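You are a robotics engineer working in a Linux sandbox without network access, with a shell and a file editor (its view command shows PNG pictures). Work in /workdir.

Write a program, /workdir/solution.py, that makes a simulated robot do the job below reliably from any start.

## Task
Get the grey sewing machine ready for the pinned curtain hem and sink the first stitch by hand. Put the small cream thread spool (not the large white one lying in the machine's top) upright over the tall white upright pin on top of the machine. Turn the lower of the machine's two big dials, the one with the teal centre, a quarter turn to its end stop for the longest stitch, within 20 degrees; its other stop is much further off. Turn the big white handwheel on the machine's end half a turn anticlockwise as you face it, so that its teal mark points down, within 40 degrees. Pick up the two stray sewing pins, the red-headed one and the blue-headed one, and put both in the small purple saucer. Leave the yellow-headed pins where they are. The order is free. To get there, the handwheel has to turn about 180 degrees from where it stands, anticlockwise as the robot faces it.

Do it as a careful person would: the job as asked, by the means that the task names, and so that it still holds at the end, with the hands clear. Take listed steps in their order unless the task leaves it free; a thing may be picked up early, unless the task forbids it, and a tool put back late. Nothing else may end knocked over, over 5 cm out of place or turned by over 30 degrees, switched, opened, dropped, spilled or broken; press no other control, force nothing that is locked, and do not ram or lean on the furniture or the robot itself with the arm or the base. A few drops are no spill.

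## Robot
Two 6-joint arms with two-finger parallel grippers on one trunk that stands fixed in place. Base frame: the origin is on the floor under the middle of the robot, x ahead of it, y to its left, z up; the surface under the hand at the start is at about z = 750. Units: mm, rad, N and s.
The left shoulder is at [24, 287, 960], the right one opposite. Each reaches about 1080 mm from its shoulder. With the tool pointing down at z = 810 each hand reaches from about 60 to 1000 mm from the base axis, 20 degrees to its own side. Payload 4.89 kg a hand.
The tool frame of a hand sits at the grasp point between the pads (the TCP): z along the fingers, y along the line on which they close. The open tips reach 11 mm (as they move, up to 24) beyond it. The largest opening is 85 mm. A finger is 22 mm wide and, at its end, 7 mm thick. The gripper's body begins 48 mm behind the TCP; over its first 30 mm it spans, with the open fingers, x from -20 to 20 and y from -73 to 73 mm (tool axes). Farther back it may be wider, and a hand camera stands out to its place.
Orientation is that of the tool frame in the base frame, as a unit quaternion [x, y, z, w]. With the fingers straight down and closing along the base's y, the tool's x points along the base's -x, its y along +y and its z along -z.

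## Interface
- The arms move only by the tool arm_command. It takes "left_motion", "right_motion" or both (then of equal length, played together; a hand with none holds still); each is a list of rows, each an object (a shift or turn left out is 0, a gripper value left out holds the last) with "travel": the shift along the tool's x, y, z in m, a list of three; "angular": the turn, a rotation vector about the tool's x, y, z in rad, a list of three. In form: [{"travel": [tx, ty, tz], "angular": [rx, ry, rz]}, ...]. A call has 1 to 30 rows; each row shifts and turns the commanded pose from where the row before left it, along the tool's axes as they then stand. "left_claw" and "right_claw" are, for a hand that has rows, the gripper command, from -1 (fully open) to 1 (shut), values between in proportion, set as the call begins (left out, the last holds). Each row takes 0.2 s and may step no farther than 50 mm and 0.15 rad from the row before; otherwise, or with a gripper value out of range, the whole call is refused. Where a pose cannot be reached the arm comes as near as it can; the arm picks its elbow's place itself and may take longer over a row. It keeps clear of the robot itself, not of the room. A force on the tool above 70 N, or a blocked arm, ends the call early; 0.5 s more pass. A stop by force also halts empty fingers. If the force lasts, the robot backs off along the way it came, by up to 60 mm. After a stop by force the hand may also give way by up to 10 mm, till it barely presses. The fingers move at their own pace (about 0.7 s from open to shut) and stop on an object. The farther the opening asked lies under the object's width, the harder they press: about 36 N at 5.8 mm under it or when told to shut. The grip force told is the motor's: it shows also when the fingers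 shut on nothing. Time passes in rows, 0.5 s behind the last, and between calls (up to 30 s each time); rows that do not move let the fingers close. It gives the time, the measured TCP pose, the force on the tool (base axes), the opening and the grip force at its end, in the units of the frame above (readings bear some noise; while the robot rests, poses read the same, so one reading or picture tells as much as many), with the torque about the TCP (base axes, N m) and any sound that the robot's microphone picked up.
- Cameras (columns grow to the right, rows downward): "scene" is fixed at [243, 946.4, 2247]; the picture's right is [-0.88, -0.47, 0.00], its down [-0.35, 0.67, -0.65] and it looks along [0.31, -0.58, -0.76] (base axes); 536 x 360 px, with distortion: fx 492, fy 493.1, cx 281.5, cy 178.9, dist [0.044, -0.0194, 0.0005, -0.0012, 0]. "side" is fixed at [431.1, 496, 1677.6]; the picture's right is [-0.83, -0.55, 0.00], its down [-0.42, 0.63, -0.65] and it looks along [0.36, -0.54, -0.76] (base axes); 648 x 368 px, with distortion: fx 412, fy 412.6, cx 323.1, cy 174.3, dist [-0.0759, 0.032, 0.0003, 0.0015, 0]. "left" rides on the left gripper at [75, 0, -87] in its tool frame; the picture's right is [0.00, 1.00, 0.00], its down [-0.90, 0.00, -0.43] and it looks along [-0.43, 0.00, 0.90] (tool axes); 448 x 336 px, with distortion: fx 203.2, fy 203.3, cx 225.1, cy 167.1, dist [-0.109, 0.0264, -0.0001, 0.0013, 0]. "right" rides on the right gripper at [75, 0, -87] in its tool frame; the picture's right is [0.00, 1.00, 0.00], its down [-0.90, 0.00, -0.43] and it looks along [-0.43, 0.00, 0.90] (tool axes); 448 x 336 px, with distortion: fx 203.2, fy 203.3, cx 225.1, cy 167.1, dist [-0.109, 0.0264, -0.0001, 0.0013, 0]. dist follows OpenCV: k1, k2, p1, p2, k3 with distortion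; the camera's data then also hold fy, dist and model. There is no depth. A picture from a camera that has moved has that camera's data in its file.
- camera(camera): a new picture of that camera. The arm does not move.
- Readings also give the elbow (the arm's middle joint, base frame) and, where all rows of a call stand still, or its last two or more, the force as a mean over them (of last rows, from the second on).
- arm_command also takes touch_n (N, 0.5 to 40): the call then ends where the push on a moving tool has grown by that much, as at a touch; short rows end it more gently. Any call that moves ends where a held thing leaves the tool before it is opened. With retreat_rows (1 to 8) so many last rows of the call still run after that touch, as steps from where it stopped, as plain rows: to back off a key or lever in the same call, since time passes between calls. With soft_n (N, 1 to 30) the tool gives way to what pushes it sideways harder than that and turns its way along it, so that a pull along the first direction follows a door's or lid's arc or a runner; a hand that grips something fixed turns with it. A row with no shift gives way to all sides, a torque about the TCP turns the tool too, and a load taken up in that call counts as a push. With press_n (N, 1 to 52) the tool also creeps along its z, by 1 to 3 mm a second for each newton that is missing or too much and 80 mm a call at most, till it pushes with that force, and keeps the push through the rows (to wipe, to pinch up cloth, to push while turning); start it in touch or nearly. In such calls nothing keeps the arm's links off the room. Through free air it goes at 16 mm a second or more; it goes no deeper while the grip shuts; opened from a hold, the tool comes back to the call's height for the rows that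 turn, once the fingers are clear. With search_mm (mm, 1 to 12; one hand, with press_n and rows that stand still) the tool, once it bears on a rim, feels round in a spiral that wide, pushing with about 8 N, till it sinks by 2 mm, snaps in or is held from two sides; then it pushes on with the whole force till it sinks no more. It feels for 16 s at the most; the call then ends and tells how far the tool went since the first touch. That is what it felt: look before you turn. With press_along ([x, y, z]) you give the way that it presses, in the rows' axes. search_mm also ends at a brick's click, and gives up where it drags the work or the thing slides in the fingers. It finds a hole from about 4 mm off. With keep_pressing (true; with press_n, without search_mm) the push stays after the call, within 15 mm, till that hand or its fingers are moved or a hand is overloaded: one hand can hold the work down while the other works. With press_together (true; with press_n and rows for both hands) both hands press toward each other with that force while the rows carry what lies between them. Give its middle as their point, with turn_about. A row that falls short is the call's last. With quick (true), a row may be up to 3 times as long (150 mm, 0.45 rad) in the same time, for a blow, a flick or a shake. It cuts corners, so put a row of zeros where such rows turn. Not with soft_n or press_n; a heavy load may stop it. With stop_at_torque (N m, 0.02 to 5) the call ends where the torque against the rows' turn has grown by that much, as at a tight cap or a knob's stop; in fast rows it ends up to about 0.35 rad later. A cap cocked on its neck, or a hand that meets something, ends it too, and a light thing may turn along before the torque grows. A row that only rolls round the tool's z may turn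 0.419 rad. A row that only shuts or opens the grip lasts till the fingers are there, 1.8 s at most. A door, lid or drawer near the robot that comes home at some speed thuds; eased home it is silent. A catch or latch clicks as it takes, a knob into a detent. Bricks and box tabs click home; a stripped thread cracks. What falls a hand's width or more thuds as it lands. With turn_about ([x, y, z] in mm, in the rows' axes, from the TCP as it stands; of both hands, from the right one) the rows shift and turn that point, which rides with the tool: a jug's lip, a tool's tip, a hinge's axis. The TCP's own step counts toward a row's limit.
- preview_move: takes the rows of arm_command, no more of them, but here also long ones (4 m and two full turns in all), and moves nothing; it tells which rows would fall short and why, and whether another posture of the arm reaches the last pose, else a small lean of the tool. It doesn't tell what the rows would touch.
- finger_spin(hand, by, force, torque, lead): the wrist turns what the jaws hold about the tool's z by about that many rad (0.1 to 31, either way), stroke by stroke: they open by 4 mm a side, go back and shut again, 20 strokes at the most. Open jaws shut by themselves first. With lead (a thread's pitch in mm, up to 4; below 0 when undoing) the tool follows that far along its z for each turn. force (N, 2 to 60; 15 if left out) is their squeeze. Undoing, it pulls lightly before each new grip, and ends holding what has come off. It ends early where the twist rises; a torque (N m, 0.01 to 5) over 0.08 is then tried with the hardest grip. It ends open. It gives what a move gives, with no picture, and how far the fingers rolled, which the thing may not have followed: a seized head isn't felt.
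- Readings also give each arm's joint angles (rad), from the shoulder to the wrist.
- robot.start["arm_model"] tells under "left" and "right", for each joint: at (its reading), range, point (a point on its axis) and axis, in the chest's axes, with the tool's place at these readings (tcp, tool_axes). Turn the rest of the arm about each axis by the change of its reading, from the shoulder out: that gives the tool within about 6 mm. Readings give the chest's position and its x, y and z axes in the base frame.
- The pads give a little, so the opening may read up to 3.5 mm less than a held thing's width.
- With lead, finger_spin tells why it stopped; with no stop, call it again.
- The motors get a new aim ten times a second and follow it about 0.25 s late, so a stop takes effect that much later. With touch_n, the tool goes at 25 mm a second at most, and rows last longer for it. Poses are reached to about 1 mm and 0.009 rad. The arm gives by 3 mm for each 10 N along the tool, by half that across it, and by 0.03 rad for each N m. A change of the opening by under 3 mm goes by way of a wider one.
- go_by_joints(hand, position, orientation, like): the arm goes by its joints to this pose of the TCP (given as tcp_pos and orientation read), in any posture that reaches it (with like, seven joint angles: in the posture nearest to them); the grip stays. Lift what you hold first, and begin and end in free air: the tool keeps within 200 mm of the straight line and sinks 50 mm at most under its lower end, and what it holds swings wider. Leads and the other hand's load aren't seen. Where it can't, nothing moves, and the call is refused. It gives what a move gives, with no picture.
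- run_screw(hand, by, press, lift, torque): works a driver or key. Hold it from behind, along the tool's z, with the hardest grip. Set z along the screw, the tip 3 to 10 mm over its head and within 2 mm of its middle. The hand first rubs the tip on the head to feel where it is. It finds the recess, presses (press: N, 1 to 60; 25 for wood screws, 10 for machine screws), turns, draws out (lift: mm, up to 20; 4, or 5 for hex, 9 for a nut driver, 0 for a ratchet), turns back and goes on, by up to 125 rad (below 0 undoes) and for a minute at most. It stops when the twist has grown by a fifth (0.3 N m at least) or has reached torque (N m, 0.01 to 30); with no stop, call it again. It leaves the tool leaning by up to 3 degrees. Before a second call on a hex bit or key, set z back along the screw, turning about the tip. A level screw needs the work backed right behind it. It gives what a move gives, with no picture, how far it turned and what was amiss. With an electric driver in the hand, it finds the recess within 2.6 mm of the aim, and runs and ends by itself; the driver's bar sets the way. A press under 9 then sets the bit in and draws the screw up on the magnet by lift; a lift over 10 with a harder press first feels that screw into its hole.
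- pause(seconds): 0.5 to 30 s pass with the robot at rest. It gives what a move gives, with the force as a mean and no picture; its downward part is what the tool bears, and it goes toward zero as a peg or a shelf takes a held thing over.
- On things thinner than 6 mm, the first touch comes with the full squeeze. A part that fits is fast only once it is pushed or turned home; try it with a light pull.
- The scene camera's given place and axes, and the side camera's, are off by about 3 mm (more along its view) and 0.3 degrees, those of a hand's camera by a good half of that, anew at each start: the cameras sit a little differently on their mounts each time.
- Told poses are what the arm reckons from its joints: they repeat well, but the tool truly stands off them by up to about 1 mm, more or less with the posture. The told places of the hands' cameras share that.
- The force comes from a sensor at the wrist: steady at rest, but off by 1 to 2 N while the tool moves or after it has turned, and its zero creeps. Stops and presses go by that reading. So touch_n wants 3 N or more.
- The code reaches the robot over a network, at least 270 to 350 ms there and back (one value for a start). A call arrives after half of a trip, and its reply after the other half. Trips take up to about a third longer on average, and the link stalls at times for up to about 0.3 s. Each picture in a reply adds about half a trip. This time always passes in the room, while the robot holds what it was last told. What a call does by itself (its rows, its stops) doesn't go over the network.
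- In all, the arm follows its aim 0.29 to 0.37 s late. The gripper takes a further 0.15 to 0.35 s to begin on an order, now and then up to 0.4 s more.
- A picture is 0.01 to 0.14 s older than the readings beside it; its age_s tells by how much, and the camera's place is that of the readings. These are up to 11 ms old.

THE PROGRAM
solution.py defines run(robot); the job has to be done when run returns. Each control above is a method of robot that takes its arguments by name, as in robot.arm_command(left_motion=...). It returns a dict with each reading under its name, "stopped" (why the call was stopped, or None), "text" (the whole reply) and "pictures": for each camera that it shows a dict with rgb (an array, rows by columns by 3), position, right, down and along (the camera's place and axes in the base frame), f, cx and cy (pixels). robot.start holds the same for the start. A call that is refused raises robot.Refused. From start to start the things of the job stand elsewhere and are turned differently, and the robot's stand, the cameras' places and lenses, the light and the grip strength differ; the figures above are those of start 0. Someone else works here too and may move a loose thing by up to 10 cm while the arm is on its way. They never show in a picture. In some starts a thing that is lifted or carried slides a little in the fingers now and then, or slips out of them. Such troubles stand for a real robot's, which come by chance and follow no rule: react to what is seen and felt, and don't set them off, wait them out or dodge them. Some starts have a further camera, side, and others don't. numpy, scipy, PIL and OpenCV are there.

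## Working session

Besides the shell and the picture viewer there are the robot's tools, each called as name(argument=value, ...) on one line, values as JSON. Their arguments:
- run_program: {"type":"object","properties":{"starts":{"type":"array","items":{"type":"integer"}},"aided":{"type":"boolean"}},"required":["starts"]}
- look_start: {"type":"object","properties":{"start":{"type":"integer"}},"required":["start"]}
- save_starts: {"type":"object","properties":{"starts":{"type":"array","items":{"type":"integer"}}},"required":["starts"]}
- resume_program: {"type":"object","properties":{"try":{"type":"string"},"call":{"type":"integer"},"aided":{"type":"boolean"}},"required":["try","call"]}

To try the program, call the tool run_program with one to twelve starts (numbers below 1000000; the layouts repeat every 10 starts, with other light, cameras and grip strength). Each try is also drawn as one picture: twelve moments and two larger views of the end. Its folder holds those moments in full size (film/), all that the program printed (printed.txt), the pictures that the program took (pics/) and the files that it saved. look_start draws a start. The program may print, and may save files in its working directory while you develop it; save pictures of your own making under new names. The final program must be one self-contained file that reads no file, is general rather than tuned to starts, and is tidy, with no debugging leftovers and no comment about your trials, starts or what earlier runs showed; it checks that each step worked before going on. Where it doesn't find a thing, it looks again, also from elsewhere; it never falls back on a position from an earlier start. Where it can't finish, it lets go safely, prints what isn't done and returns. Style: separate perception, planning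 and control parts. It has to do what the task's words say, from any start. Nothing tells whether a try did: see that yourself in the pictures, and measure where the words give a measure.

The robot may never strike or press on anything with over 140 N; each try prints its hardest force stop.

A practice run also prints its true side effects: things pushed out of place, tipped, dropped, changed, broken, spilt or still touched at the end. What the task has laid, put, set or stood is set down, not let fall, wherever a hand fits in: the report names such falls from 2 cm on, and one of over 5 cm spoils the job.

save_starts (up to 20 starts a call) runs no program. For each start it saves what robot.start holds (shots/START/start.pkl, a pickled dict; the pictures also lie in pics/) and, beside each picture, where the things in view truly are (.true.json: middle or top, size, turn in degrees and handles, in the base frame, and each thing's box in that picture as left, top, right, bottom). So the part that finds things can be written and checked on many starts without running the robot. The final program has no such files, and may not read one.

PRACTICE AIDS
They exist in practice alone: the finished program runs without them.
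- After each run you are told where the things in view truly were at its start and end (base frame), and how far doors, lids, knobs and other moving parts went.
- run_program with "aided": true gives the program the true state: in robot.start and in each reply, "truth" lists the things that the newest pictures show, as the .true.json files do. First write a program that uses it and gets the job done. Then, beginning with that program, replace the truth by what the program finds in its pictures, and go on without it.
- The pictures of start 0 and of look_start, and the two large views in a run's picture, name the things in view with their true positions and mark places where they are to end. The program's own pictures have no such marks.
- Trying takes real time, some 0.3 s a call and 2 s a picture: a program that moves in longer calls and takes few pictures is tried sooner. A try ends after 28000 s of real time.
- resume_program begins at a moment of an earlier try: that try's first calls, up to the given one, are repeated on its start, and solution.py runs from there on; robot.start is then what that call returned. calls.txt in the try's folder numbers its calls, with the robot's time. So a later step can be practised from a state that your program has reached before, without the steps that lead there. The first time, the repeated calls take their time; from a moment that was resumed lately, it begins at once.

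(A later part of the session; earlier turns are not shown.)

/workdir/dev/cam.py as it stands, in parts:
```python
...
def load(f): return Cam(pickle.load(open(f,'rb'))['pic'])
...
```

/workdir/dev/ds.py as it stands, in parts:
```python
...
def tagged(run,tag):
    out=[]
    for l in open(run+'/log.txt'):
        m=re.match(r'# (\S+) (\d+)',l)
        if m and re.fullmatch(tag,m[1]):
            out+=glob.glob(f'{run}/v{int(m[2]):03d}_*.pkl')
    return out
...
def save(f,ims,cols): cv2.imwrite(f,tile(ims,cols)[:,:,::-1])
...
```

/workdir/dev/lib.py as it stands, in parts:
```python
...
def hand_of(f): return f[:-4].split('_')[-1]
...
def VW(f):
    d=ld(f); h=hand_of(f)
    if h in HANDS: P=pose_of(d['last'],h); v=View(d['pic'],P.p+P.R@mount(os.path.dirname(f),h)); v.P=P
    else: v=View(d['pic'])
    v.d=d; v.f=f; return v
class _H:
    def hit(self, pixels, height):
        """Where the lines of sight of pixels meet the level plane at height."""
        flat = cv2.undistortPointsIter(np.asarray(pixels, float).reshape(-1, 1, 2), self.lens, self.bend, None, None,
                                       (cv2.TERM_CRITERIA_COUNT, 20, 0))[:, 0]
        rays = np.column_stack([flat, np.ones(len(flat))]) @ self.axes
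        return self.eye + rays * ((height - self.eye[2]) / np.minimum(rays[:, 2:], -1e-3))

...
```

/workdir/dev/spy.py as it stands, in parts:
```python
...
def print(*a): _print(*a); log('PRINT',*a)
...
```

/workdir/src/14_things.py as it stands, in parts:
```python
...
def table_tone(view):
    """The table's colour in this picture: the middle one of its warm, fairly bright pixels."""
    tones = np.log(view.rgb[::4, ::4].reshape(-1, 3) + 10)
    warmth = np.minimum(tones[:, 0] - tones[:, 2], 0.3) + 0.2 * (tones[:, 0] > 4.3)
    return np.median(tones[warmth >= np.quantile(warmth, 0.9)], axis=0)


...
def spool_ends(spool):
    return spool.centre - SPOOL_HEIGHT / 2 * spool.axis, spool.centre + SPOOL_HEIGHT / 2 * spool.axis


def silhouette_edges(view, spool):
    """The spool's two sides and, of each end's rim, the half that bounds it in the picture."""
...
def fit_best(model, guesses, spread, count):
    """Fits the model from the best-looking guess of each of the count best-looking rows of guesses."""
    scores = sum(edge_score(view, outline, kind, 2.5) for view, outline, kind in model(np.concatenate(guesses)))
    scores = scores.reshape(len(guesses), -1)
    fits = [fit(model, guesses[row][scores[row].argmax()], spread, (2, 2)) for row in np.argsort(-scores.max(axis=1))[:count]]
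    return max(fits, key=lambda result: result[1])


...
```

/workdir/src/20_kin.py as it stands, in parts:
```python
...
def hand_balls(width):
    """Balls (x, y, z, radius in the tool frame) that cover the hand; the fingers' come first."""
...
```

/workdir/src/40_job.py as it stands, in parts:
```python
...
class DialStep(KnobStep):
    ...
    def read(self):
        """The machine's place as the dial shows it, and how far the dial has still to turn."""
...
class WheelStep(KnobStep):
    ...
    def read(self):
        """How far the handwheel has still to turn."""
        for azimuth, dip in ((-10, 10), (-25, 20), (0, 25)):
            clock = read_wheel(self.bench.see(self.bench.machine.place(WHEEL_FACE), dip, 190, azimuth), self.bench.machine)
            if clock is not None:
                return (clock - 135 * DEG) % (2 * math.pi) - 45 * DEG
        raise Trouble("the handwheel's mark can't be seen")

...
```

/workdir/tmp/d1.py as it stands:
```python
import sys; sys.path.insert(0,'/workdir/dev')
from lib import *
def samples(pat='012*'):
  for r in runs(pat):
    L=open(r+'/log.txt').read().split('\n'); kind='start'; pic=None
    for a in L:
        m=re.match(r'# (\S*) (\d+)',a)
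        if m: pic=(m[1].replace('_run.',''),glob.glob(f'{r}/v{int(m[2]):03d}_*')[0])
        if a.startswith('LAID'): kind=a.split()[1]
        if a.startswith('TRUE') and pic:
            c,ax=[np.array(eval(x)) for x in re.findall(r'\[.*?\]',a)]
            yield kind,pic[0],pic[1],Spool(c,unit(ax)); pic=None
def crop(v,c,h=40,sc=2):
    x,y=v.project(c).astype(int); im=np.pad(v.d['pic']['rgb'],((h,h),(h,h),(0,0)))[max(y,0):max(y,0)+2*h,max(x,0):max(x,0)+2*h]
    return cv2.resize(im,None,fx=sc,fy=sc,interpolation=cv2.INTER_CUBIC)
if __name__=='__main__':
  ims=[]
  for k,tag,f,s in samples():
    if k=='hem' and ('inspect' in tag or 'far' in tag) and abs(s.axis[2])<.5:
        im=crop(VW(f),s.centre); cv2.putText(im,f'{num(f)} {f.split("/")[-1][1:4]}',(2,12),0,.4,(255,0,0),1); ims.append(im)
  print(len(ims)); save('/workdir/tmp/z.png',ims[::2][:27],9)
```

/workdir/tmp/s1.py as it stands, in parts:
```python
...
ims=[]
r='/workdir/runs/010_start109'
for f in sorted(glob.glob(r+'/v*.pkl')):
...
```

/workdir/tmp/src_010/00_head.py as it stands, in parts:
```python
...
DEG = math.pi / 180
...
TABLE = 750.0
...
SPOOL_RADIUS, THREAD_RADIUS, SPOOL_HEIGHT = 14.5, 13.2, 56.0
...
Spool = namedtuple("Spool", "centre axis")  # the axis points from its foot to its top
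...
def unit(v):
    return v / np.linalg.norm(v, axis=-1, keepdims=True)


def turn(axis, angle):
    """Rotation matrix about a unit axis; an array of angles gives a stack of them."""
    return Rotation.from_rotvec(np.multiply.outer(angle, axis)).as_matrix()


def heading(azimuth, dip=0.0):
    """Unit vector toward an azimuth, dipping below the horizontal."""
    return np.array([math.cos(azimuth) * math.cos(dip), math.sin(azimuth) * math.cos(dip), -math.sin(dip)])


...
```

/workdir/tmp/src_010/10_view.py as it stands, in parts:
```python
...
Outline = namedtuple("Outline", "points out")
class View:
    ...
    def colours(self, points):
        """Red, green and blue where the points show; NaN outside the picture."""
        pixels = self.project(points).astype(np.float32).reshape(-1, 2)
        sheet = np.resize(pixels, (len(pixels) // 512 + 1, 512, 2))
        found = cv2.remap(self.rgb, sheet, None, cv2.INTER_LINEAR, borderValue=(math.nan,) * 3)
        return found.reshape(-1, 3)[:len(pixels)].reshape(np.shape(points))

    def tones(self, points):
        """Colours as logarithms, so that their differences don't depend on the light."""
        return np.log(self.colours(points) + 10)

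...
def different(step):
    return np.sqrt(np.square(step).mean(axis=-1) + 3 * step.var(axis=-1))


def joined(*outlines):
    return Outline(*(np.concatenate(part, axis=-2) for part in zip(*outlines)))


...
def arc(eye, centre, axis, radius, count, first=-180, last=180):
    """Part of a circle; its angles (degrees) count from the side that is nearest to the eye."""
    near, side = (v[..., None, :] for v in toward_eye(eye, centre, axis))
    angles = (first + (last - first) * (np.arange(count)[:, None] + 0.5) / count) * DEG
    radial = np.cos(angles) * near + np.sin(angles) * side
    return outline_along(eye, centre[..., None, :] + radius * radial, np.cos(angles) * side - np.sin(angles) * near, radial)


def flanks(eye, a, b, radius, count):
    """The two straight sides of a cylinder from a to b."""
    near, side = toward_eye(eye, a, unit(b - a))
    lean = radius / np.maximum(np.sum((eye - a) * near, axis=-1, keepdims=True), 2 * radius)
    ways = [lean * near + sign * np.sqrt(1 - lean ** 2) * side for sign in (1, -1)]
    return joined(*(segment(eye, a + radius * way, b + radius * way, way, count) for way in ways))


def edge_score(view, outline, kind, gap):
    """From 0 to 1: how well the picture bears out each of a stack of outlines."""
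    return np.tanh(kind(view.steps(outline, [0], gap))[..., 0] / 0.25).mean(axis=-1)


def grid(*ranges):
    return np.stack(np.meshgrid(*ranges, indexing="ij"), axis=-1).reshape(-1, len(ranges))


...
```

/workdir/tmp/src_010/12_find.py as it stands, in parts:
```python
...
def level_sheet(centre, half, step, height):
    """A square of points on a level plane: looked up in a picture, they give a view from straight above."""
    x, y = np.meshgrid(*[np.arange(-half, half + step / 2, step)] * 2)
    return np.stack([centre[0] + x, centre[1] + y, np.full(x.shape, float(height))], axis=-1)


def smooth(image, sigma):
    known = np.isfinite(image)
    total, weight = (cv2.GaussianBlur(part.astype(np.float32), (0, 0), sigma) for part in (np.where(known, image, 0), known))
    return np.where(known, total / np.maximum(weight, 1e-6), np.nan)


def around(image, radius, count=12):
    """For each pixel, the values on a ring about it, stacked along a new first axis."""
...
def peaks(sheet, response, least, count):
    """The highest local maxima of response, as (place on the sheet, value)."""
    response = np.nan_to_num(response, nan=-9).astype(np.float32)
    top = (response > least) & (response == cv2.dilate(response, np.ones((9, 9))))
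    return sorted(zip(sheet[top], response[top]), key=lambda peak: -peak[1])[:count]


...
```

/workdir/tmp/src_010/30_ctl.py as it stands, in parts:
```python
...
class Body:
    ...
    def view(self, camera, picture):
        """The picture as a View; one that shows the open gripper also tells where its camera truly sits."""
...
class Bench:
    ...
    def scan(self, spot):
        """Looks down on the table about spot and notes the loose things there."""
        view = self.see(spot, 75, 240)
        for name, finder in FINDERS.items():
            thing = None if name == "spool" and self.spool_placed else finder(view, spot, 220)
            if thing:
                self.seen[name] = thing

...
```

View /workdir/tmp/z.png

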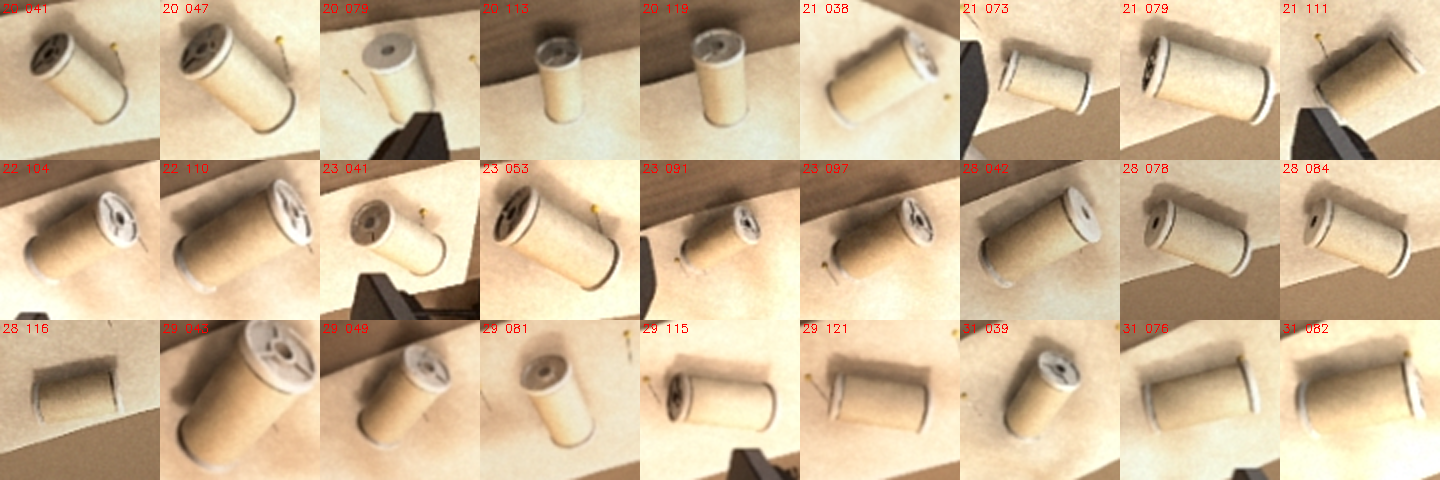

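```bash
cd /workdir; cat > tmp/d2.py <<'E'
from d1 import *
D=[]
def ly(p): return Spool(p*(X+Y)+(TABLE+SPOOL_RADIUS)*Z,turn(Z,p[...,2])@X)
for k,tag,f,s in samples():
    v=VW(f)
    if abs(s.axis[2])<.5 and s.centre[2]<770:
        az=math.atan2(s.axis[1],s.axis[0])
        g=[grid(s.centre[0]+np.arange(-1,2.),s.centre[1]+np.arange(-1,2.),[az+a*DEG]) for a in range(-30,31,5)]
        p,sup=fit_best(lambda p:silhouette_edges(v,ly(p)),g,np.array([1,1,.1]),2); s=Spool(s.centre,heading(p[2]))
    # occlusion by the gripper / picture border
    pts=np.array([s.centre+a*s.axis+b*unit(np.cross(s.axis,v.eye-s.centre)) for a in(-30,-15,0,15,30) for b in(-15,0,15)])
    hb=hand_balls(v.d['last'][hand_of(f)+'_width'])[:15]; C=v.P.p+hb[:,:3]@v.P.R.T
    t=(v.tones(pts)-table_tone(v)).mean(-1); occ=np.mean(~(t>-.75))
    D.append((k,tag,f,tuple(s),occ))
pickle.dump(D,open('/workdir/tmp/D.pkl','wb')); print(len(D))
ims=[]
for k,tag,f,s,occ in [d for d in D if d[0]=='hem' and 'far' in d[1]][::3][:12]:
    v=VW(f); sh=level_sheet(s[0],130,1.5,TABLE+20); t=v.tones(sh)-table_tone(v); y=smooth(t@[-1,2,-1],2)
    ims+=[np.nan_to_num(v.colours(sh)).astype(np.uint8),np.clip(np.nan_to_num(y)*1200+40,0,255).astype(np.uint8)]
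save('/workdir/tmp/z.png',ims,8)
E
cd tmp; python3 d2.py
```

```text
303
```

View /workdir/tmp/z.png

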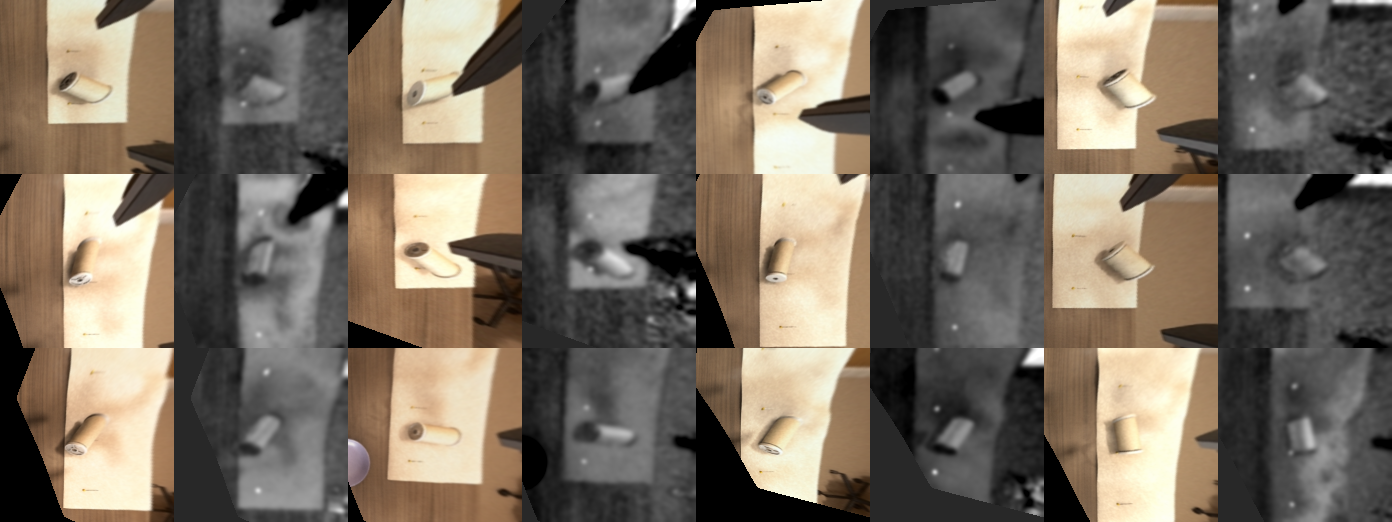

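```bash
cd /workdir; cat > tmp/d3.py <<'E'
from d1 import *
import time
from multiprocessing import Pool
def lying(place): return Spool(place * (X + Y) + (TABLE + SPOOL_RADIUS) * Z, turn(Z, place[..., 2]) @ X)
def yellower(step): return np.maximum(step @ [0, 2, -2], 0)
def lying_edges(view, spool):
    seams=[arc(view.eye, end - 4.5*outward, outward, THREAD_RADIUS, 7, -70, 70) for end,outward in zip(spool_ends(spool),(-spool.axis,spool.axis))]
    seams=[Outline(s.points, s.out*np.sign(np.sum(s.out*o[...,None,:],axis=-1,keepdims=True))) for s,o in zip(seams,(-spool.axis,spool.axis))]
    return silhouette_edges(view,spool)+[(view,joined(*seams),yellower)]
def cands(view,centre,half):
    sheet=level_sheet(centre,half+34,2.0,TABLE+SPOOL_RADIUS+4)
    tones=view.tones(sheet)-table_tone(view)
    yellow=smooth(np.clip(tones@[-1,2,-1],-0.02,0.16)*(tones.mean(axis=-1)>-0.3),2.5)
    ring=np.sort(np.nan_to_num(around(yellow,16,16)),axis=0)[10]
    out=[]; shifts=np.arange(-12,13,2.0)
    for middle,resp in peaks(sheet,yellow-ring,0.012,5):
        guesses=[grid(middle[0]+shifts,middle[1]+shifts,[a*DEG]) for a in range(0,180,10)]
        place,sup=fit_best(lambda p:lying_edges(view,lying(p)),guesses,np.array([3,3,.15]),2)
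        s=lying(place); sc=[edge_score(*e,2.5) for e in lying_edges(view,s)]
        body=view.tones(arc(view.eye,s.centre+np.linspace(-18,18,7)[:,None]*s.axis,s.axis,THREAD_RADIUS,5,-45,45).points)-table_tone(view)
        out.append((place,resp,sup,*sc,np.median(body.mean(-1)),np.quantile(body@[-1,2,-1],.2),np.ptp(body.mean(-1),axis=0).mean()))
    return out
def job(d):
    k,tag,f,s,occ=d; v=VW(f); t=time.time()
    c=v.hit([[224,168]],765)[0]; o=cands(v,c,220)
    return d,o,time.time()-t
if __name__=='__main__':
    D=pickle.load(open('D.pkl','rb'))
    D=[d for d in D if d[3][0][2]<790]
    extra=[('scan','x',f,(np.array([1009,104,765.]),heading(-.5)),0) for f in tagged('/workdir/runs/010_start109','seek.scan.see')[6:20]]
    with Pool(2) as p: R=p.map(job,D+extra)
    pickle.dump(R,open('R.pkl','wb')); print(np.mean([r[2] for r in R]))
E
cat > tmp/d4.py <<'E'
from d3 import *
R=pickle.load(open('R.pkl','rb')); T=[];F=[];miss=[]
for (k,tag,f,s,occ),o,_ in R:
    ly=abs(s[1][2])<.5; hit=False
    for c in o:
        e=np.linalg.norm(c[0][:2]-s[0][:2])
        if e<5 and ly and not hit: T.append((f,tag,occ,e)+c); hit=True
        elif e>30 or not ly: F.append((f,tag,occ,e)+c)
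    if ly and not hit: miss.append((f,tag,occ,s,[(round(np.linalg.norm(c[0][:2]-s[0][:2])),round(c[2],2)) for c in o]))
np.set_printoptions(precision=2,suppress=True,linewidth=150)
print(len(T),len(miss),len(F),'err resp sup sil seam light yellow ptp')
print(np.nanquantile([(t[3],)+t[5:] for t in T],[0,.02,.1,.5,.9,.98,1],axis=0)); print(np.nanquantile([t[5:] for t in F],[0,.1,.5,.9,.98,1],axis=0))
ims=[]
for f,tag,occ,s,o in miss[:18]:
    im=crop(VW(f),s[0]); cv2.putText(im,str(sorted(o)[:1]),(2,12),0,.4,(255,0,0),1); ims.append(im)
ims+=[ims[0]*0]*(-len(ims)%9)
for t in sorted(F,key=lambda t:-t[6])[:9]+sorted(T,key=lambda t:t[6])[:9]:
    im=crop(VW(t[0]),lying(t[4]).centre); cv2.putText(im,' '.join('%.2f'%x for x in t[6:9]),(2,12),0,.4,(255,0,0),1);cv2.putText(im,' '.join('%.2f'%x for x in t[9:]),(2,26),0,.4,(255,0,0),1); ims.append(im)
save('z.png',ims,9)
E
cd tmp; export OMP_NUM_THREADS=1; python3 d3.py 2>&1 | tail -5 && python3 d4.py
```

```text
0.588551342299308
121 125 1416 err resp sup sil seam light yellow ptp
[[ 0.1   0.04  0.38  0.32  0.14  0.2  -0.03  0.02]
 [ 0.19  0.04  0.46  0.4   0.18  0.31  0.01  0.02]
 [ 0.39  0.05  0.59  0.53  0.28  0.45  0.04  0.03]
 [ 1.05  0.08  0.77  0.87  0.43  0.66  0.06  0.07]
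 [ 2.81  0.11  0.92  0.97  0.62  0.81  0.08  0.19]
 [ 3.75  0.13  0.96  0.99  0.71  0.9   0.1   0.29]
 [ 4.92  0.14  1.    0.99  0.74  1.    0.13  0.53]]
[[ 0.01  0.04  0.06  0.   -1.88 -0.39  0.01]
 [ 0.03  0.17  0.22  0.05 -0.32 -0.02  0.04]
 [ 0.1   0.3   0.42  0.21  0.02  0.05  0.26]
 [ 0.16  0.43  0.63  0.47  0.78  0.18  1.14]
 [ 0.16  0.52  0.76  0.63  0.87  0.36  1.89]
 [ 0.16  0.64  0.9   0.76  0.99  0.52  2.41]]
```

View /workdir/tmp/z.png

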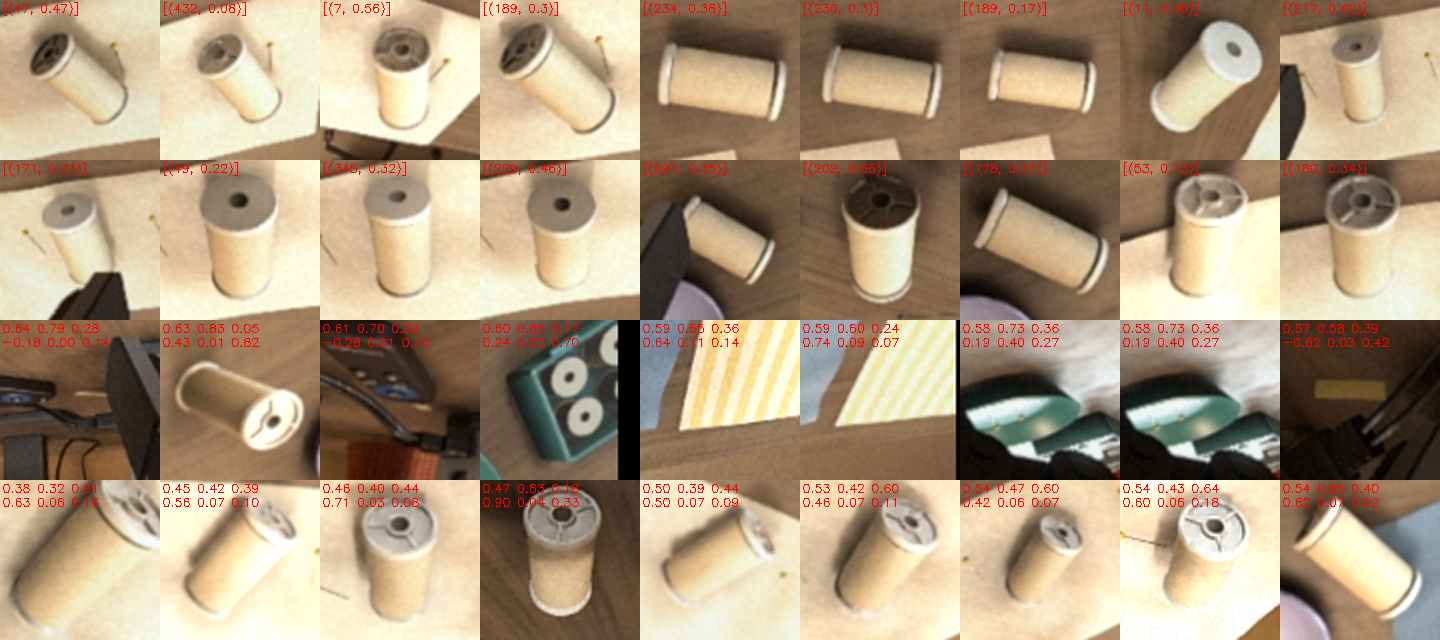

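```bash
cd /workdir/tmp; export OMP_NUM_THREADS=1; cat > d5.py <<'E'
from d1 import *
D=pickle.load(open('D.pkl','rb')); A=[];P=[]
for k,tag,f,s,occ in D:
    if abs(s[1][2])>.5 or s[0][2]>770 or occ>0: continue
    s=Spool(*s); v=VW(f); tt=table_tone(v)
    b=v.tones(arc(v.eye,s.centre+np.linspace(-18,18,7)[:,None]*s.axis,s.axis,THREAD_RADIUS,5,-45,45).points)-tt
    m=np.median(b.reshape(-1,3),0); A.append((m.mean(),m@[-1,2,-1],m@[1,0,-1],tt@[-1,2,-1],tt@[1,0,-1],tt.mean(),(m+tt)@[-1,2,-1]))
    ax=s.axis*np.sign(s.axis@(v.eye-s.centre))
    P.append(v.tones(arc(v.eye,s.centre+np.arange(-32,33,2.)[:,None]*ax,ax,THREAD_RADIUS,5,-45,45).points).mean(1)-tt-m)
np.set_printoptions(precision=2,suppress=True,linewidth=200)
print(np.nanquantile(A,[0,.02,.1,.5,.9,.98,1],axis=0)); P=np.nanmedian(P,0); print((P@[-1,2,-1]*100).round().astype(int)); print((P@[0,1,-1]*100).round().astype(int))
E
python3 d5.py
```

```text
[[ 0.23 -0.02 -0.56 -0.06  0.44  4.34  0.02]
 [ 0.36  0.02 -0.47 -0.01  0.46  4.54  0.05]
 [ 0.46  0.05 -0.38  0.01  0.47  4.6   0.08]
 [ 0.68  0.08 -0.21  0.03  0.53  4.69  0.11]
 [ 0.82  0.13 -0.05  0.05  0.59  4.82  0.16]
 [ 0.87  0.16 -0.01  0.07  0.63  4.88  0.18]
 [ 0.97  0.18  0.04  0.08  0.69  4.91  0.21]]
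[ -4  -7  -8  -7  -5  -2  -1  -1   0  -1  -1   0  -1   0   0   0   1   0   0   0   0   0   0   0  -1  -1   0  -1  -5  -6 -10  -8 -12]
[ -4  -6  -9  -8  -5  -1  -1   0   0   0   0   0   0   0   1   0   1   1   1   0   0   0   1   1   1   1   1   0  -6  -9 -11  -6  -9]
```

```bash
cd /workdir/tmp; export OMP_NUM_THREADS=1; python3 - <<'E'
s=open('d3.py').read()
a=s.index('def yellower'); b=s.index('def job')
s=s[:a]+'''YEL=np.array([-1,2,-1.])
def yellower(step): return np.maximum(step @ [-1, 3, -2], 0)
def paler(step): return 1.3*different(step)+yellower(step)
def lying_edges(view, spool):
    ways=(-spool.axis,spool.axis)
    seams=[arc(view.eye, spool.centre+24*o, o, THREAD_RADIUS, 7, -70, 70) for o in ways]
    seams=[Outline(s.points, s.out*np.sign(np.sum(s.out*o[...,None,:],axis=-1,keepdims=True))) for s,o in zip(seams,ways)]
    return [(view,silhouette_edges(view,spool)[0][1],paler),(view,joined(*seams),paler)]
def cands(view,centre,half):
    sheet=level_sheet(centre,half+34,2.0,TABLE+SPOOL_RADIUS+4)
    tones=view.tones(sheet)-table_tone(view)
    pale=(tones.mean(axis=-1)>0.1)&(np.abs(tones@[1,0,-1]+0.25)<0.38)
    yellow=smooth(np.clip(tones@YEL+0.03,0,0.2)*pale,2.5)
    ring=np.sort(np.nan_to_num(around(yellow,16,16)),axis=0)[11]
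    out=[]; shifts=np.arange(-14,15,2.0)
    for middle,resp in peaks(sheet,yellow-ring,0.015,5):
        guesses=[grid(middle[0]+shifts,middle[1]+shifts,[a*DEG]) for a in range(0,180,10)]
        place,sup=fit_best(lambda p:lying_edges(view,lying(p)),guesses,np.array([3,3,.15]),2)
        s=lying(place); sc=[edge_score(*e,2.5) for e in lying_edges(view,s)]
        def ton(al,r,n=5,w=45): return view.tones(arc(view.eye,s.centre+np.array(al)[:,None]*s.axis,s.axis,r,n,-w,w).points)-table_tone(view)
        body=ton(np.linspace(-18,18,7),THREAD_RADIUS); y=np.median(body@YEL)
        fl=np.median(ton([-26.5,26.5],SPOOL_RADIUS,9,60)@YEL,axis=1); sd=np.median(ton(np.linspace(-20,20,9),19,2,180)@YEL,axis=0)
        out.append((place,resp,sup,(sc[0]*36+sc[1]*14)/50,y-fl.max(),y-sd.max(),np.median(body.mean(-1)),np.ptp(body.mean(-1),axis=0).mean()))
    return out
'''+s[b:]
open('d3.py','w').write(s)
E
sed -i "s/sil seam light yellow ptp/edge flange side light ptp/" d4.py; python3 d3.py 2>&1 | tail -5 && python3 d4.py
```

```text
0.733804072491378
176 70 1311 err resp sup edge flange side light ptp
[[ 0.14  0.04  0.49  0.56 -0.01 -0.35 -0.26  0.01]
 [ 0.2   0.04  0.54  0.61  0.01 -0.07  0.23  0.02]
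 [ 0.43  0.05  0.62  0.68  0.04  0.02  0.43  0.03]
 [ 1.24  0.09  0.8   0.88  0.06  0.06  0.66  0.07]
 [ 3.17  0.13  0.92  0.95  0.08  0.1   0.81  0.2 ]
 [ 4.45  0.15  0.98  0.98  0.1   0.13  0.89  0.5 ]
 [ 4.96  0.17  1.    0.98  0.11  0.17  1.    1.44]]
[[ 0.02  0.12  0.15 -0.92 -0.5  -1.76  0.01]
 [ 0.03  0.26  0.32 -0.08 -0.09 -0.47  0.05]
 [ 0.06  0.39  0.54 -0.   -0.    0.22  0.34]
 [ 0.13  0.53  0.73  0.04  0.04  0.8   1.17]
 [ 0.16  0.61  0.84  0.13  0.16  0.88  1.78]
 [ 0.19  0.74  0.92  0.38  0.65  1.02  2.55]]
```

View /workdir/tmp/z.png

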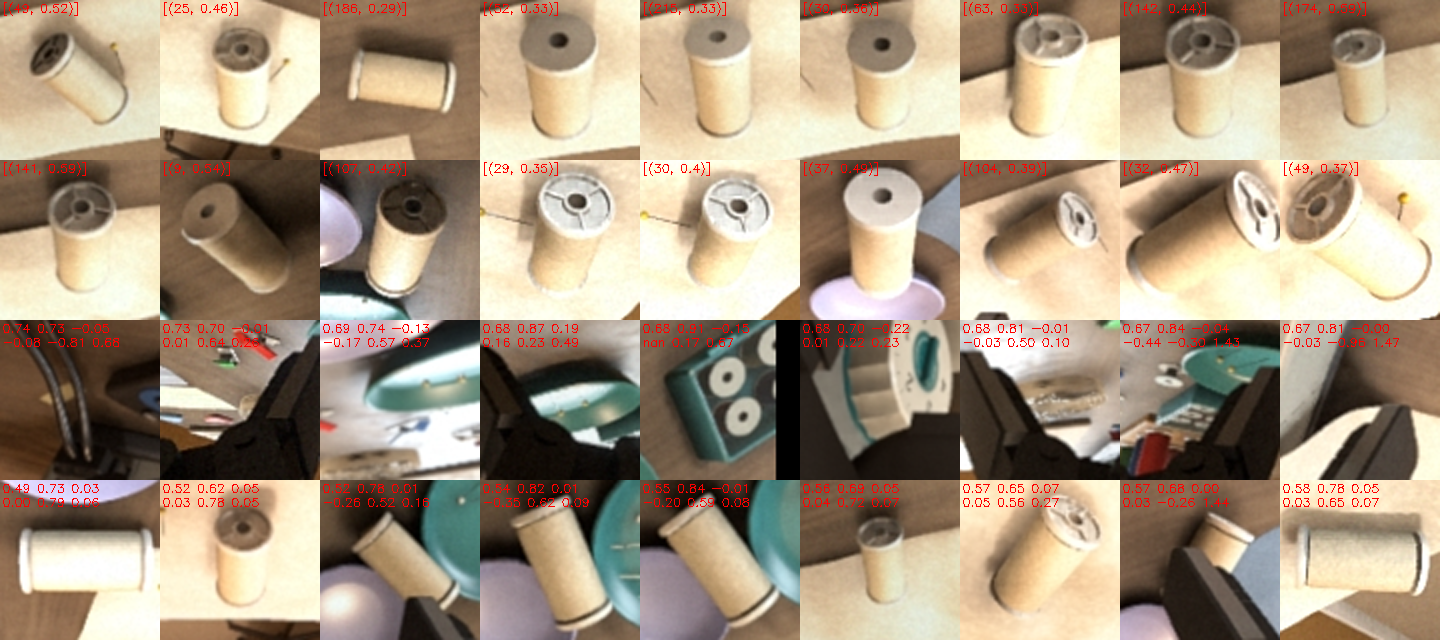

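```bash
cd /workdir/tmp; export OMP_NUM_THREADS=1; sed -i 's/axis=0)\[11\]/axis=0)[13]/; s/yellow-ring,0.015,5/yellow-ring,0.008,8/' d3.py; python3 - <<'E'
s=open('d4.py').read()
s=s.replace("    for c in o:\n","    for rank,c in enumerate(o):\n        if not(c[6]>.1 and c[7]<.4): continue\n").replace("T.append((f,tag,occ,e)+c)","T.append((f,tag,rank,e)+c)")
s+="print(np.bincount([t[2] for t in T]))\n"
open('d4.py','w').write(s)
E
python3 d3.py 2>&1 | tail -5 && python3 d4.py
```

```text
1.094258468609879
192 54 990 err resp sup edge flange side light ptp
[[ 0.14  0.02  0.52  0.55 -0.01 -0.39  0.2   0.01]
 [ 0.19  0.03  0.57  0.6   0.01 -0.07  0.34  0.02]
 [ 0.37  0.04  0.64  0.68  0.04  0.02  0.44  0.03]
 [ 1.2   0.08  0.8   0.86  0.06  0.06  0.67  0.07]
 [ 2.99  0.11  0.92  0.95  0.08  0.1   0.82  0.18]
 [ 4.33  0.14  0.98  0.98  0.1   0.13  0.91  0.25]
 [ 4.96  0.15  1.    0.98  0.11  0.17  1.    0.31]]
[[ 0.01  0.13  0.12 -0.92 -0.51  0.1   0.01]
 [ 0.01  0.23  0.25 -0.08 -0.04  0.12  0.03]
 [ 0.03  0.36  0.45 -0.    0.    0.6   0.1 ]
 [ 0.08  0.5   0.68  0.03  0.04  0.83  0.32]
 [ 0.13  0.61  0.79  0.06  0.08  0.89  0.38]
 [ 0.18  0.78  0.88  0.21  0.31  1.02  0.4 ]]
[108  37  13  12  10   8   1   3]
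```

View /workdir/tmp/z.png

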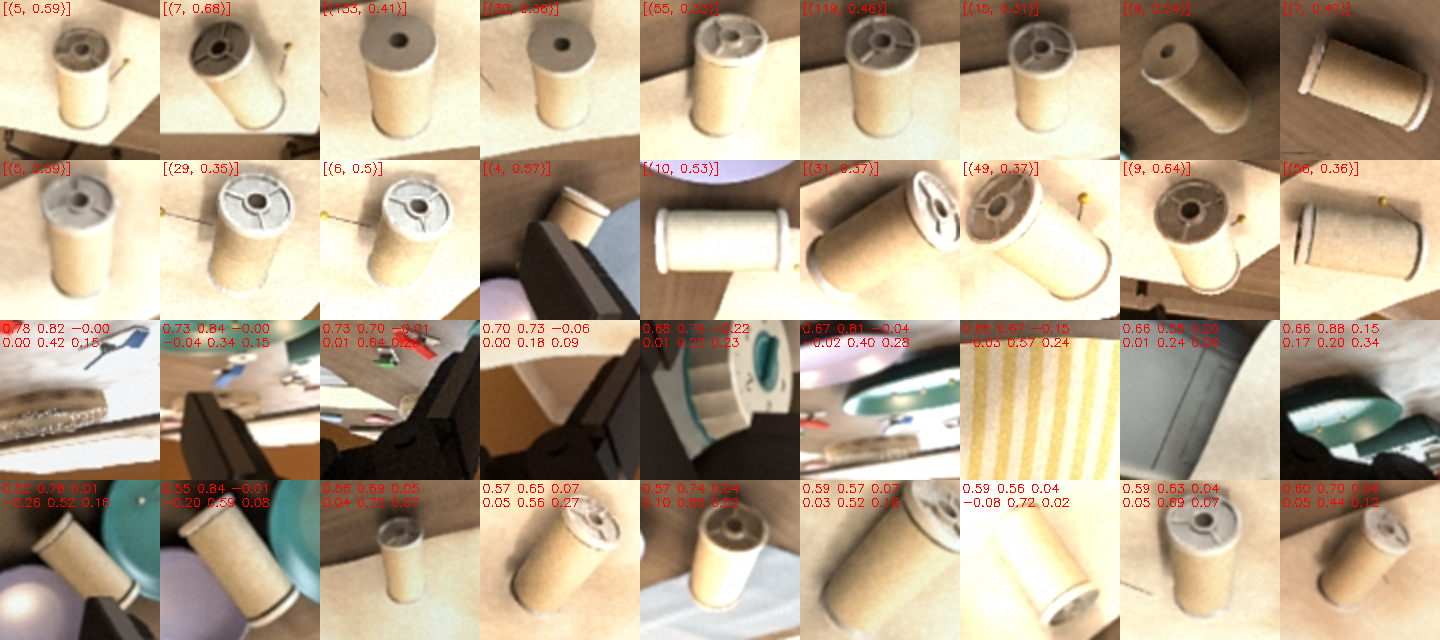

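```bash
cd /workdir/tmp; export OMP_NUM_THREADS=1; python3 - <<'E'
s=open('d3.py').read()
a=s.index('def lying_edges'); b=s.index('def job')
s=s[:a]+'''def thread_outline(eye, spool):
    """The two sides and the two ends of the thread."""
    parts = [flanks(eye, spool.centre - 24 * spool.axis, spool.centre + 24 * spool.axis, THREAD_RADIUS, 6)]
    for outward in (-spool.axis, spool.axis):
        points, out = arc(eye, spool.centre + 24 * outward, outward, THREAD_RADIUS, 6, -60, 60)
        parts.append(Outline(points, out * np.sign(out @ outward[..., None])))
    return joined(*parts)
def thread_contrast(view, spool):
    steps = np.clip(view.steps(thread_outline(view.eye, spool), [-1, 1], 8) @ YEL, -0.1, 0.1)
    return np.sort(steps.reshape(*steps.shape[:-2], 4, -1).mean(axis=-1), axis=-1)[..., :2].mean(axis=-1)
def lying_edges(view, spool, face):
    parts=[silhouette_edges(view,spool)[0][1],thread_outline(view.eye,spool)]
    if face:
        end=spool.centre+28*face*spool.axis
        parts+=[arc(view.eye,end,spool.axis,SPOOL_RADIUS,10,-90,90),arc(view.eye,end,spool.axis,3.4,10)]
    return [(view,joined(*parts),paler)]
def cands(view,centre,half):
    sheet=level_sheet(centre,half,3.0,TABLE+SPOOL_RADIUS)
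    tones=view.tones(sheet)-table_tone(view)
    pale=(tones.mean(axis=-1)>0.1)&(np.abs(tones@[1,0,-1]+0.25)<0.38)&(np.linalg.norm(sheet-view.eye,axis=-1)<400)
    pale=smooth(pale*1.0,2)>0.4
    azimuths=np.arange(0,180,15)*DEG
    scores=np.full(pale.shape+(12,),-1.0)
    if pale.any():
      for k,a in enumerate(azimuths): scores[pale,k]=thread_contrast(view,lying(sheet[pale]*(X+Y)+a*Z))
    out=[]; shifts=np.arange(-6,6.1,1.5)
    for middle,resp in peaks(sheet*(X+Y)+azimuths[scores.argmax(-1)][...,None]*Z,scores.max(-1),0.01,4):
        guesses=[grid(middle[0]+shifts,middle[1]+shifts,[middle[2]+a*DEG]) for a in range(-24,25,6)]
        s=lying(middle); face=round(float(0.9*unit(view.eye-s.centre)@s.axis))
        place,sup=fit_best(lambda p:lying_edges(view,lying(p),face),guesses,np.array([3,3,.15]),2)
        s=lying(place); sc=[edge_score(*e,2.5) for e in lying_edges(view,s,face)]
        def ton(al,r,n=5,w=45): return view.tones(arc(view.eye,s.centre+np.array(al)[:,None]*s.axis,s.axis,r,n,-w,w).points)-table_tone(view)
        body=ton(np.linspace(-18,18,7),THREAD_RADIUS); y=np.median(body@YEL)
        fl=np.median(ton([-26.5,26.5],SPOOL_RADIUS,9,60)@YEL,axis=1)
        out.append((place,resp,sup,sc[0],y-fl.max(),thread_contrast(view,s),np.median(body.mean(-1)),np.ptp(body.mean(-1),axis=0).mean()))
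    return out
'''+s[b:]
open('d3.py','w').write(s)
E
python3 d3.py 2>&1 | tail -5 && python3 d4.py
```

```text
1.7138788527118671
189 57 547 err resp sup edge flange side light ptp
[[ 0.16  0.02  0.48  0.58 -0.05 -0.03  0.17  0.01]
 [ 0.22  0.02  0.59  0.65  0.02  0.01  0.28  0.02]
 [ 0.37  0.03  0.69  0.69  0.04  0.02  0.43  0.03]
 [ 1.05  0.05  0.83  0.87  0.06  0.04  0.66  0.07]
 [ 2.65  0.06  0.95  0.96  0.08  0.06  0.81  0.18]
 [ 4.19  0.07  1.    0.98  0.09  0.07  0.91  0.26]
 [ 4.34  0.07  1.    0.99  0.11  0.08  1.    0.34]]
[[ 0.01  0.16  0.19 -0.62 -0.08  0.1   0.01]
 [ 0.02  0.26  0.33 -0.03 -0.01  0.18  0.02]
 [ 0.03  0.36  0.47  0.    0.01  0.72  0.09]
 [ 0.04  0.5   0.67  0.04  0.03  0.85  0.33]
 [ 0.06  0.61  0.76  0.09  0.04  0.89  0.38]
 [ 0.08  0.67  0.9   0.38  0.08  1.02  0.4 ]]
[156  16  12   5]
```

View /workdir/tmp/z.png

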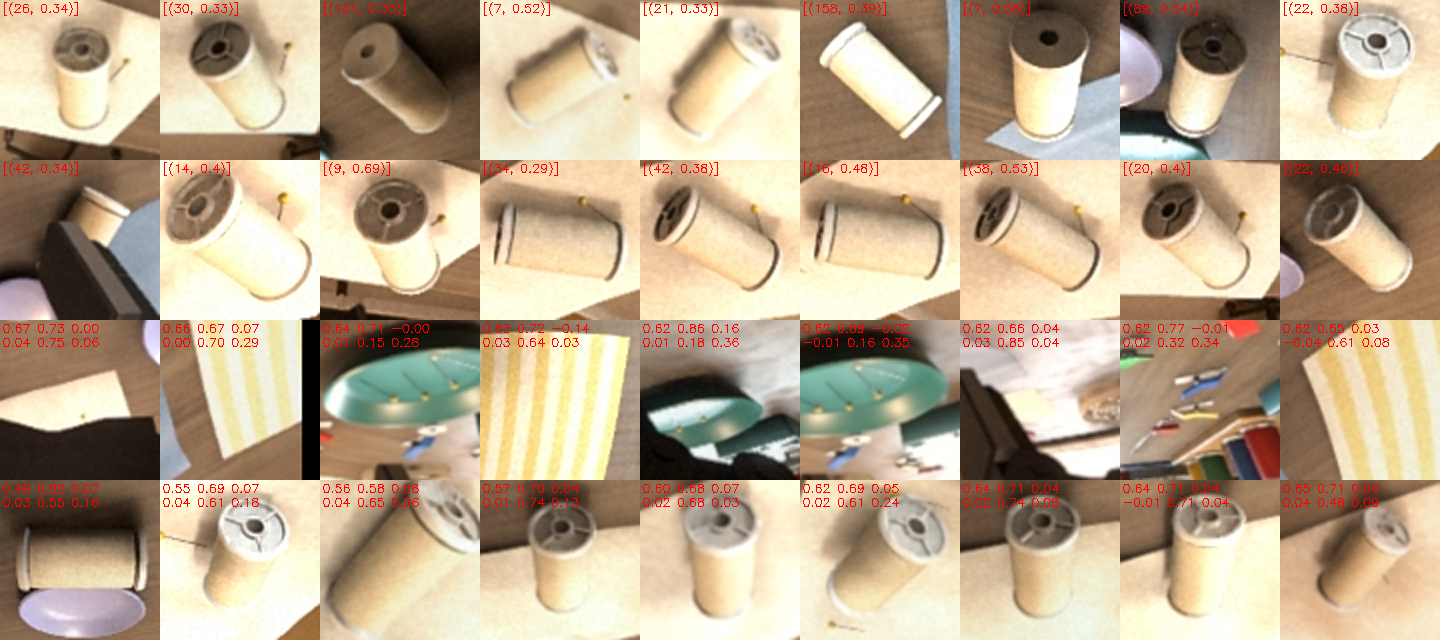

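```bash
cd /workdir/tmp; export OMP_NUM_THREADS=1; cat > d6.py <<'E'
from d3 import *
def job(d):
    k,tag,f,s,occ=d; view=VW(f); centre=view.hit([[224,168]],765)[0]
    sheet=level_sheet(centre,200,3.0,TABLE+SPOOL_RADIUS)
    tones=view.tones(sheet)-table_tone(view)
    pale=(tones.mean(axis=-1)>0.1)&(np.abs(tones@[1,0,-1]+0.25)<0.38)&(np.linalg.norm(sheet-view.eye,axis=-1)<400)
    pale=smooth(pale*1.0,2)>0.4
    S=np.full(pale.shape+(6,),-9.)
    for a in np.arange(0,180,15)*DEG:
        sp=lying(sheet[pale]*(X+Y)+a*Z); o=thread_outline(view.eye,sp)
        st=view.steps(o,[0],5)[...,0,:]
        e=np.sort(np.tanh(paler(st)/.2).reshape(-1,4,6).mean(-1),-1); h=np.sort(np.clip(st@YEL,-.1,.1).reshape(-1,4,6).mean(-1),-1)
        b=view.tones(o.points[:,:12]-6*o.out[:,:12]).mean(-1).reshape(-1,2,6); u=np.nan_to_num(np.ptp(b,axis=-1).mean(-1),nan=1)
        sil=np.tanh(paler(view.steps(silhouette_edges(view,sp)[0][1],[0],5)[...,16:,0,:])/.2).reshape(-1,2,10).mean(-1).min(-1)
        S[pale]=np.maximum(S[pale],np.column_stack([e.mean(-1)-u,e[:,:2].mean(-1)-u,e[:,0]-u,e[:,:2].mean(-1)+4*h[:,:2].mean(-1)-u,e[:,:2].mean(-1)+4*h[:,:2].mean(-1)-.5*u,e[:,:2].mean(-1)+4*h[:,:2].mean(-1)+.5*sil-u]))
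    r=[]
    for j in range(6):
        P=peaks(sheet,S[...,j],-1,20); r.append(([i for i,(p,_) in enumerate(P) if np.linalg.norm(p[:2]-s[0][:2])<8]+[20])[0])
    return r
D=[d for d in pickle.load(open('D.pkl','rb')) if d[3][0][2]<770 and abs(d[3][1][2])<.5][::2]
with Pool(2) as p: R=np.array(p.map(job,D))
for n in(1,2,3,5,10): print(n,(R<n).mean(0).round(2))
E
python3 d6.py
```

```text
1 [0.71 0.73 0.69 0.8  0.84 0.82]
2 [0.73 0.78 0.77 0.85 0.88 0.87]
3 [0.76 0.79 0.81 0.87 0.89 0.87]
5 [0.79 0.82 0.84 0.88 0.9  0.88]
10 [0.81 0.84 0.85 0.88 0.9  0.88]
```

```bash
cd /workdir; wc -l src/*; cat mk.sh; ls dev tmp | head -80
```

```text
   96 src/00_head.py
  158 src/10_view.py
   94 src/12_find.py
   21 src/13_read.py
  180 src/14_things.py
  216 src/20_kin.py
  157 src/25_plan.py
  228 src/30_ctl.py
  297 src/40_job.py
 1447 total
#!/bin/bash
# ./mk.sh            final program;  ./mk.sh spy [extra]   with the logger
cd /workdir; python3 - "$@" <<'P'
import sys,glob,re
s='\n\n\n'.join(open(f).read().strip('\n') for f in sorted(glob.glob('src/*.py')))+'\n'
for a in sys.argv[1:]: s+=open(f'dev/{a}.py').read()
open('solution.py','w').write(s)
P
python3 -m py_compile solution.py; wc -l solution.py; date
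dev:
base.py
cam.py
dbg.py
drop.py
ds.py
e1.py
e2.py
e3.py
e4.py
e5.py
e6.py
e7.py
e8.py
ed.py
fake.py
lib.py
mos.py
spy.py
tour.py

tmp:
D.pkl
G.npy
G2.npy
R.pkl
a.py
b.py
b2.py
c.py
c2.py
c3.py
d.py
d1.py
d2.py
d3.py
d4.py
d5.py
d6.py
f1.py
fk
h1.py
h2.py
k.py
l.py
l2.py
l3.py
l4.py
left0.png
left1.png
mos.py
nom.py
ov.py
r.py
r2.py
r3.py
r3a.txt
r3b.txt
r3c.txt
right0.png
right1.png
rows.pkl
s1.py
s2.py
scene0.png
scene1.png
side0.png
side1.png
src_010
src_old
t.py
t1.py
z.png
z1.png
z2.png
```

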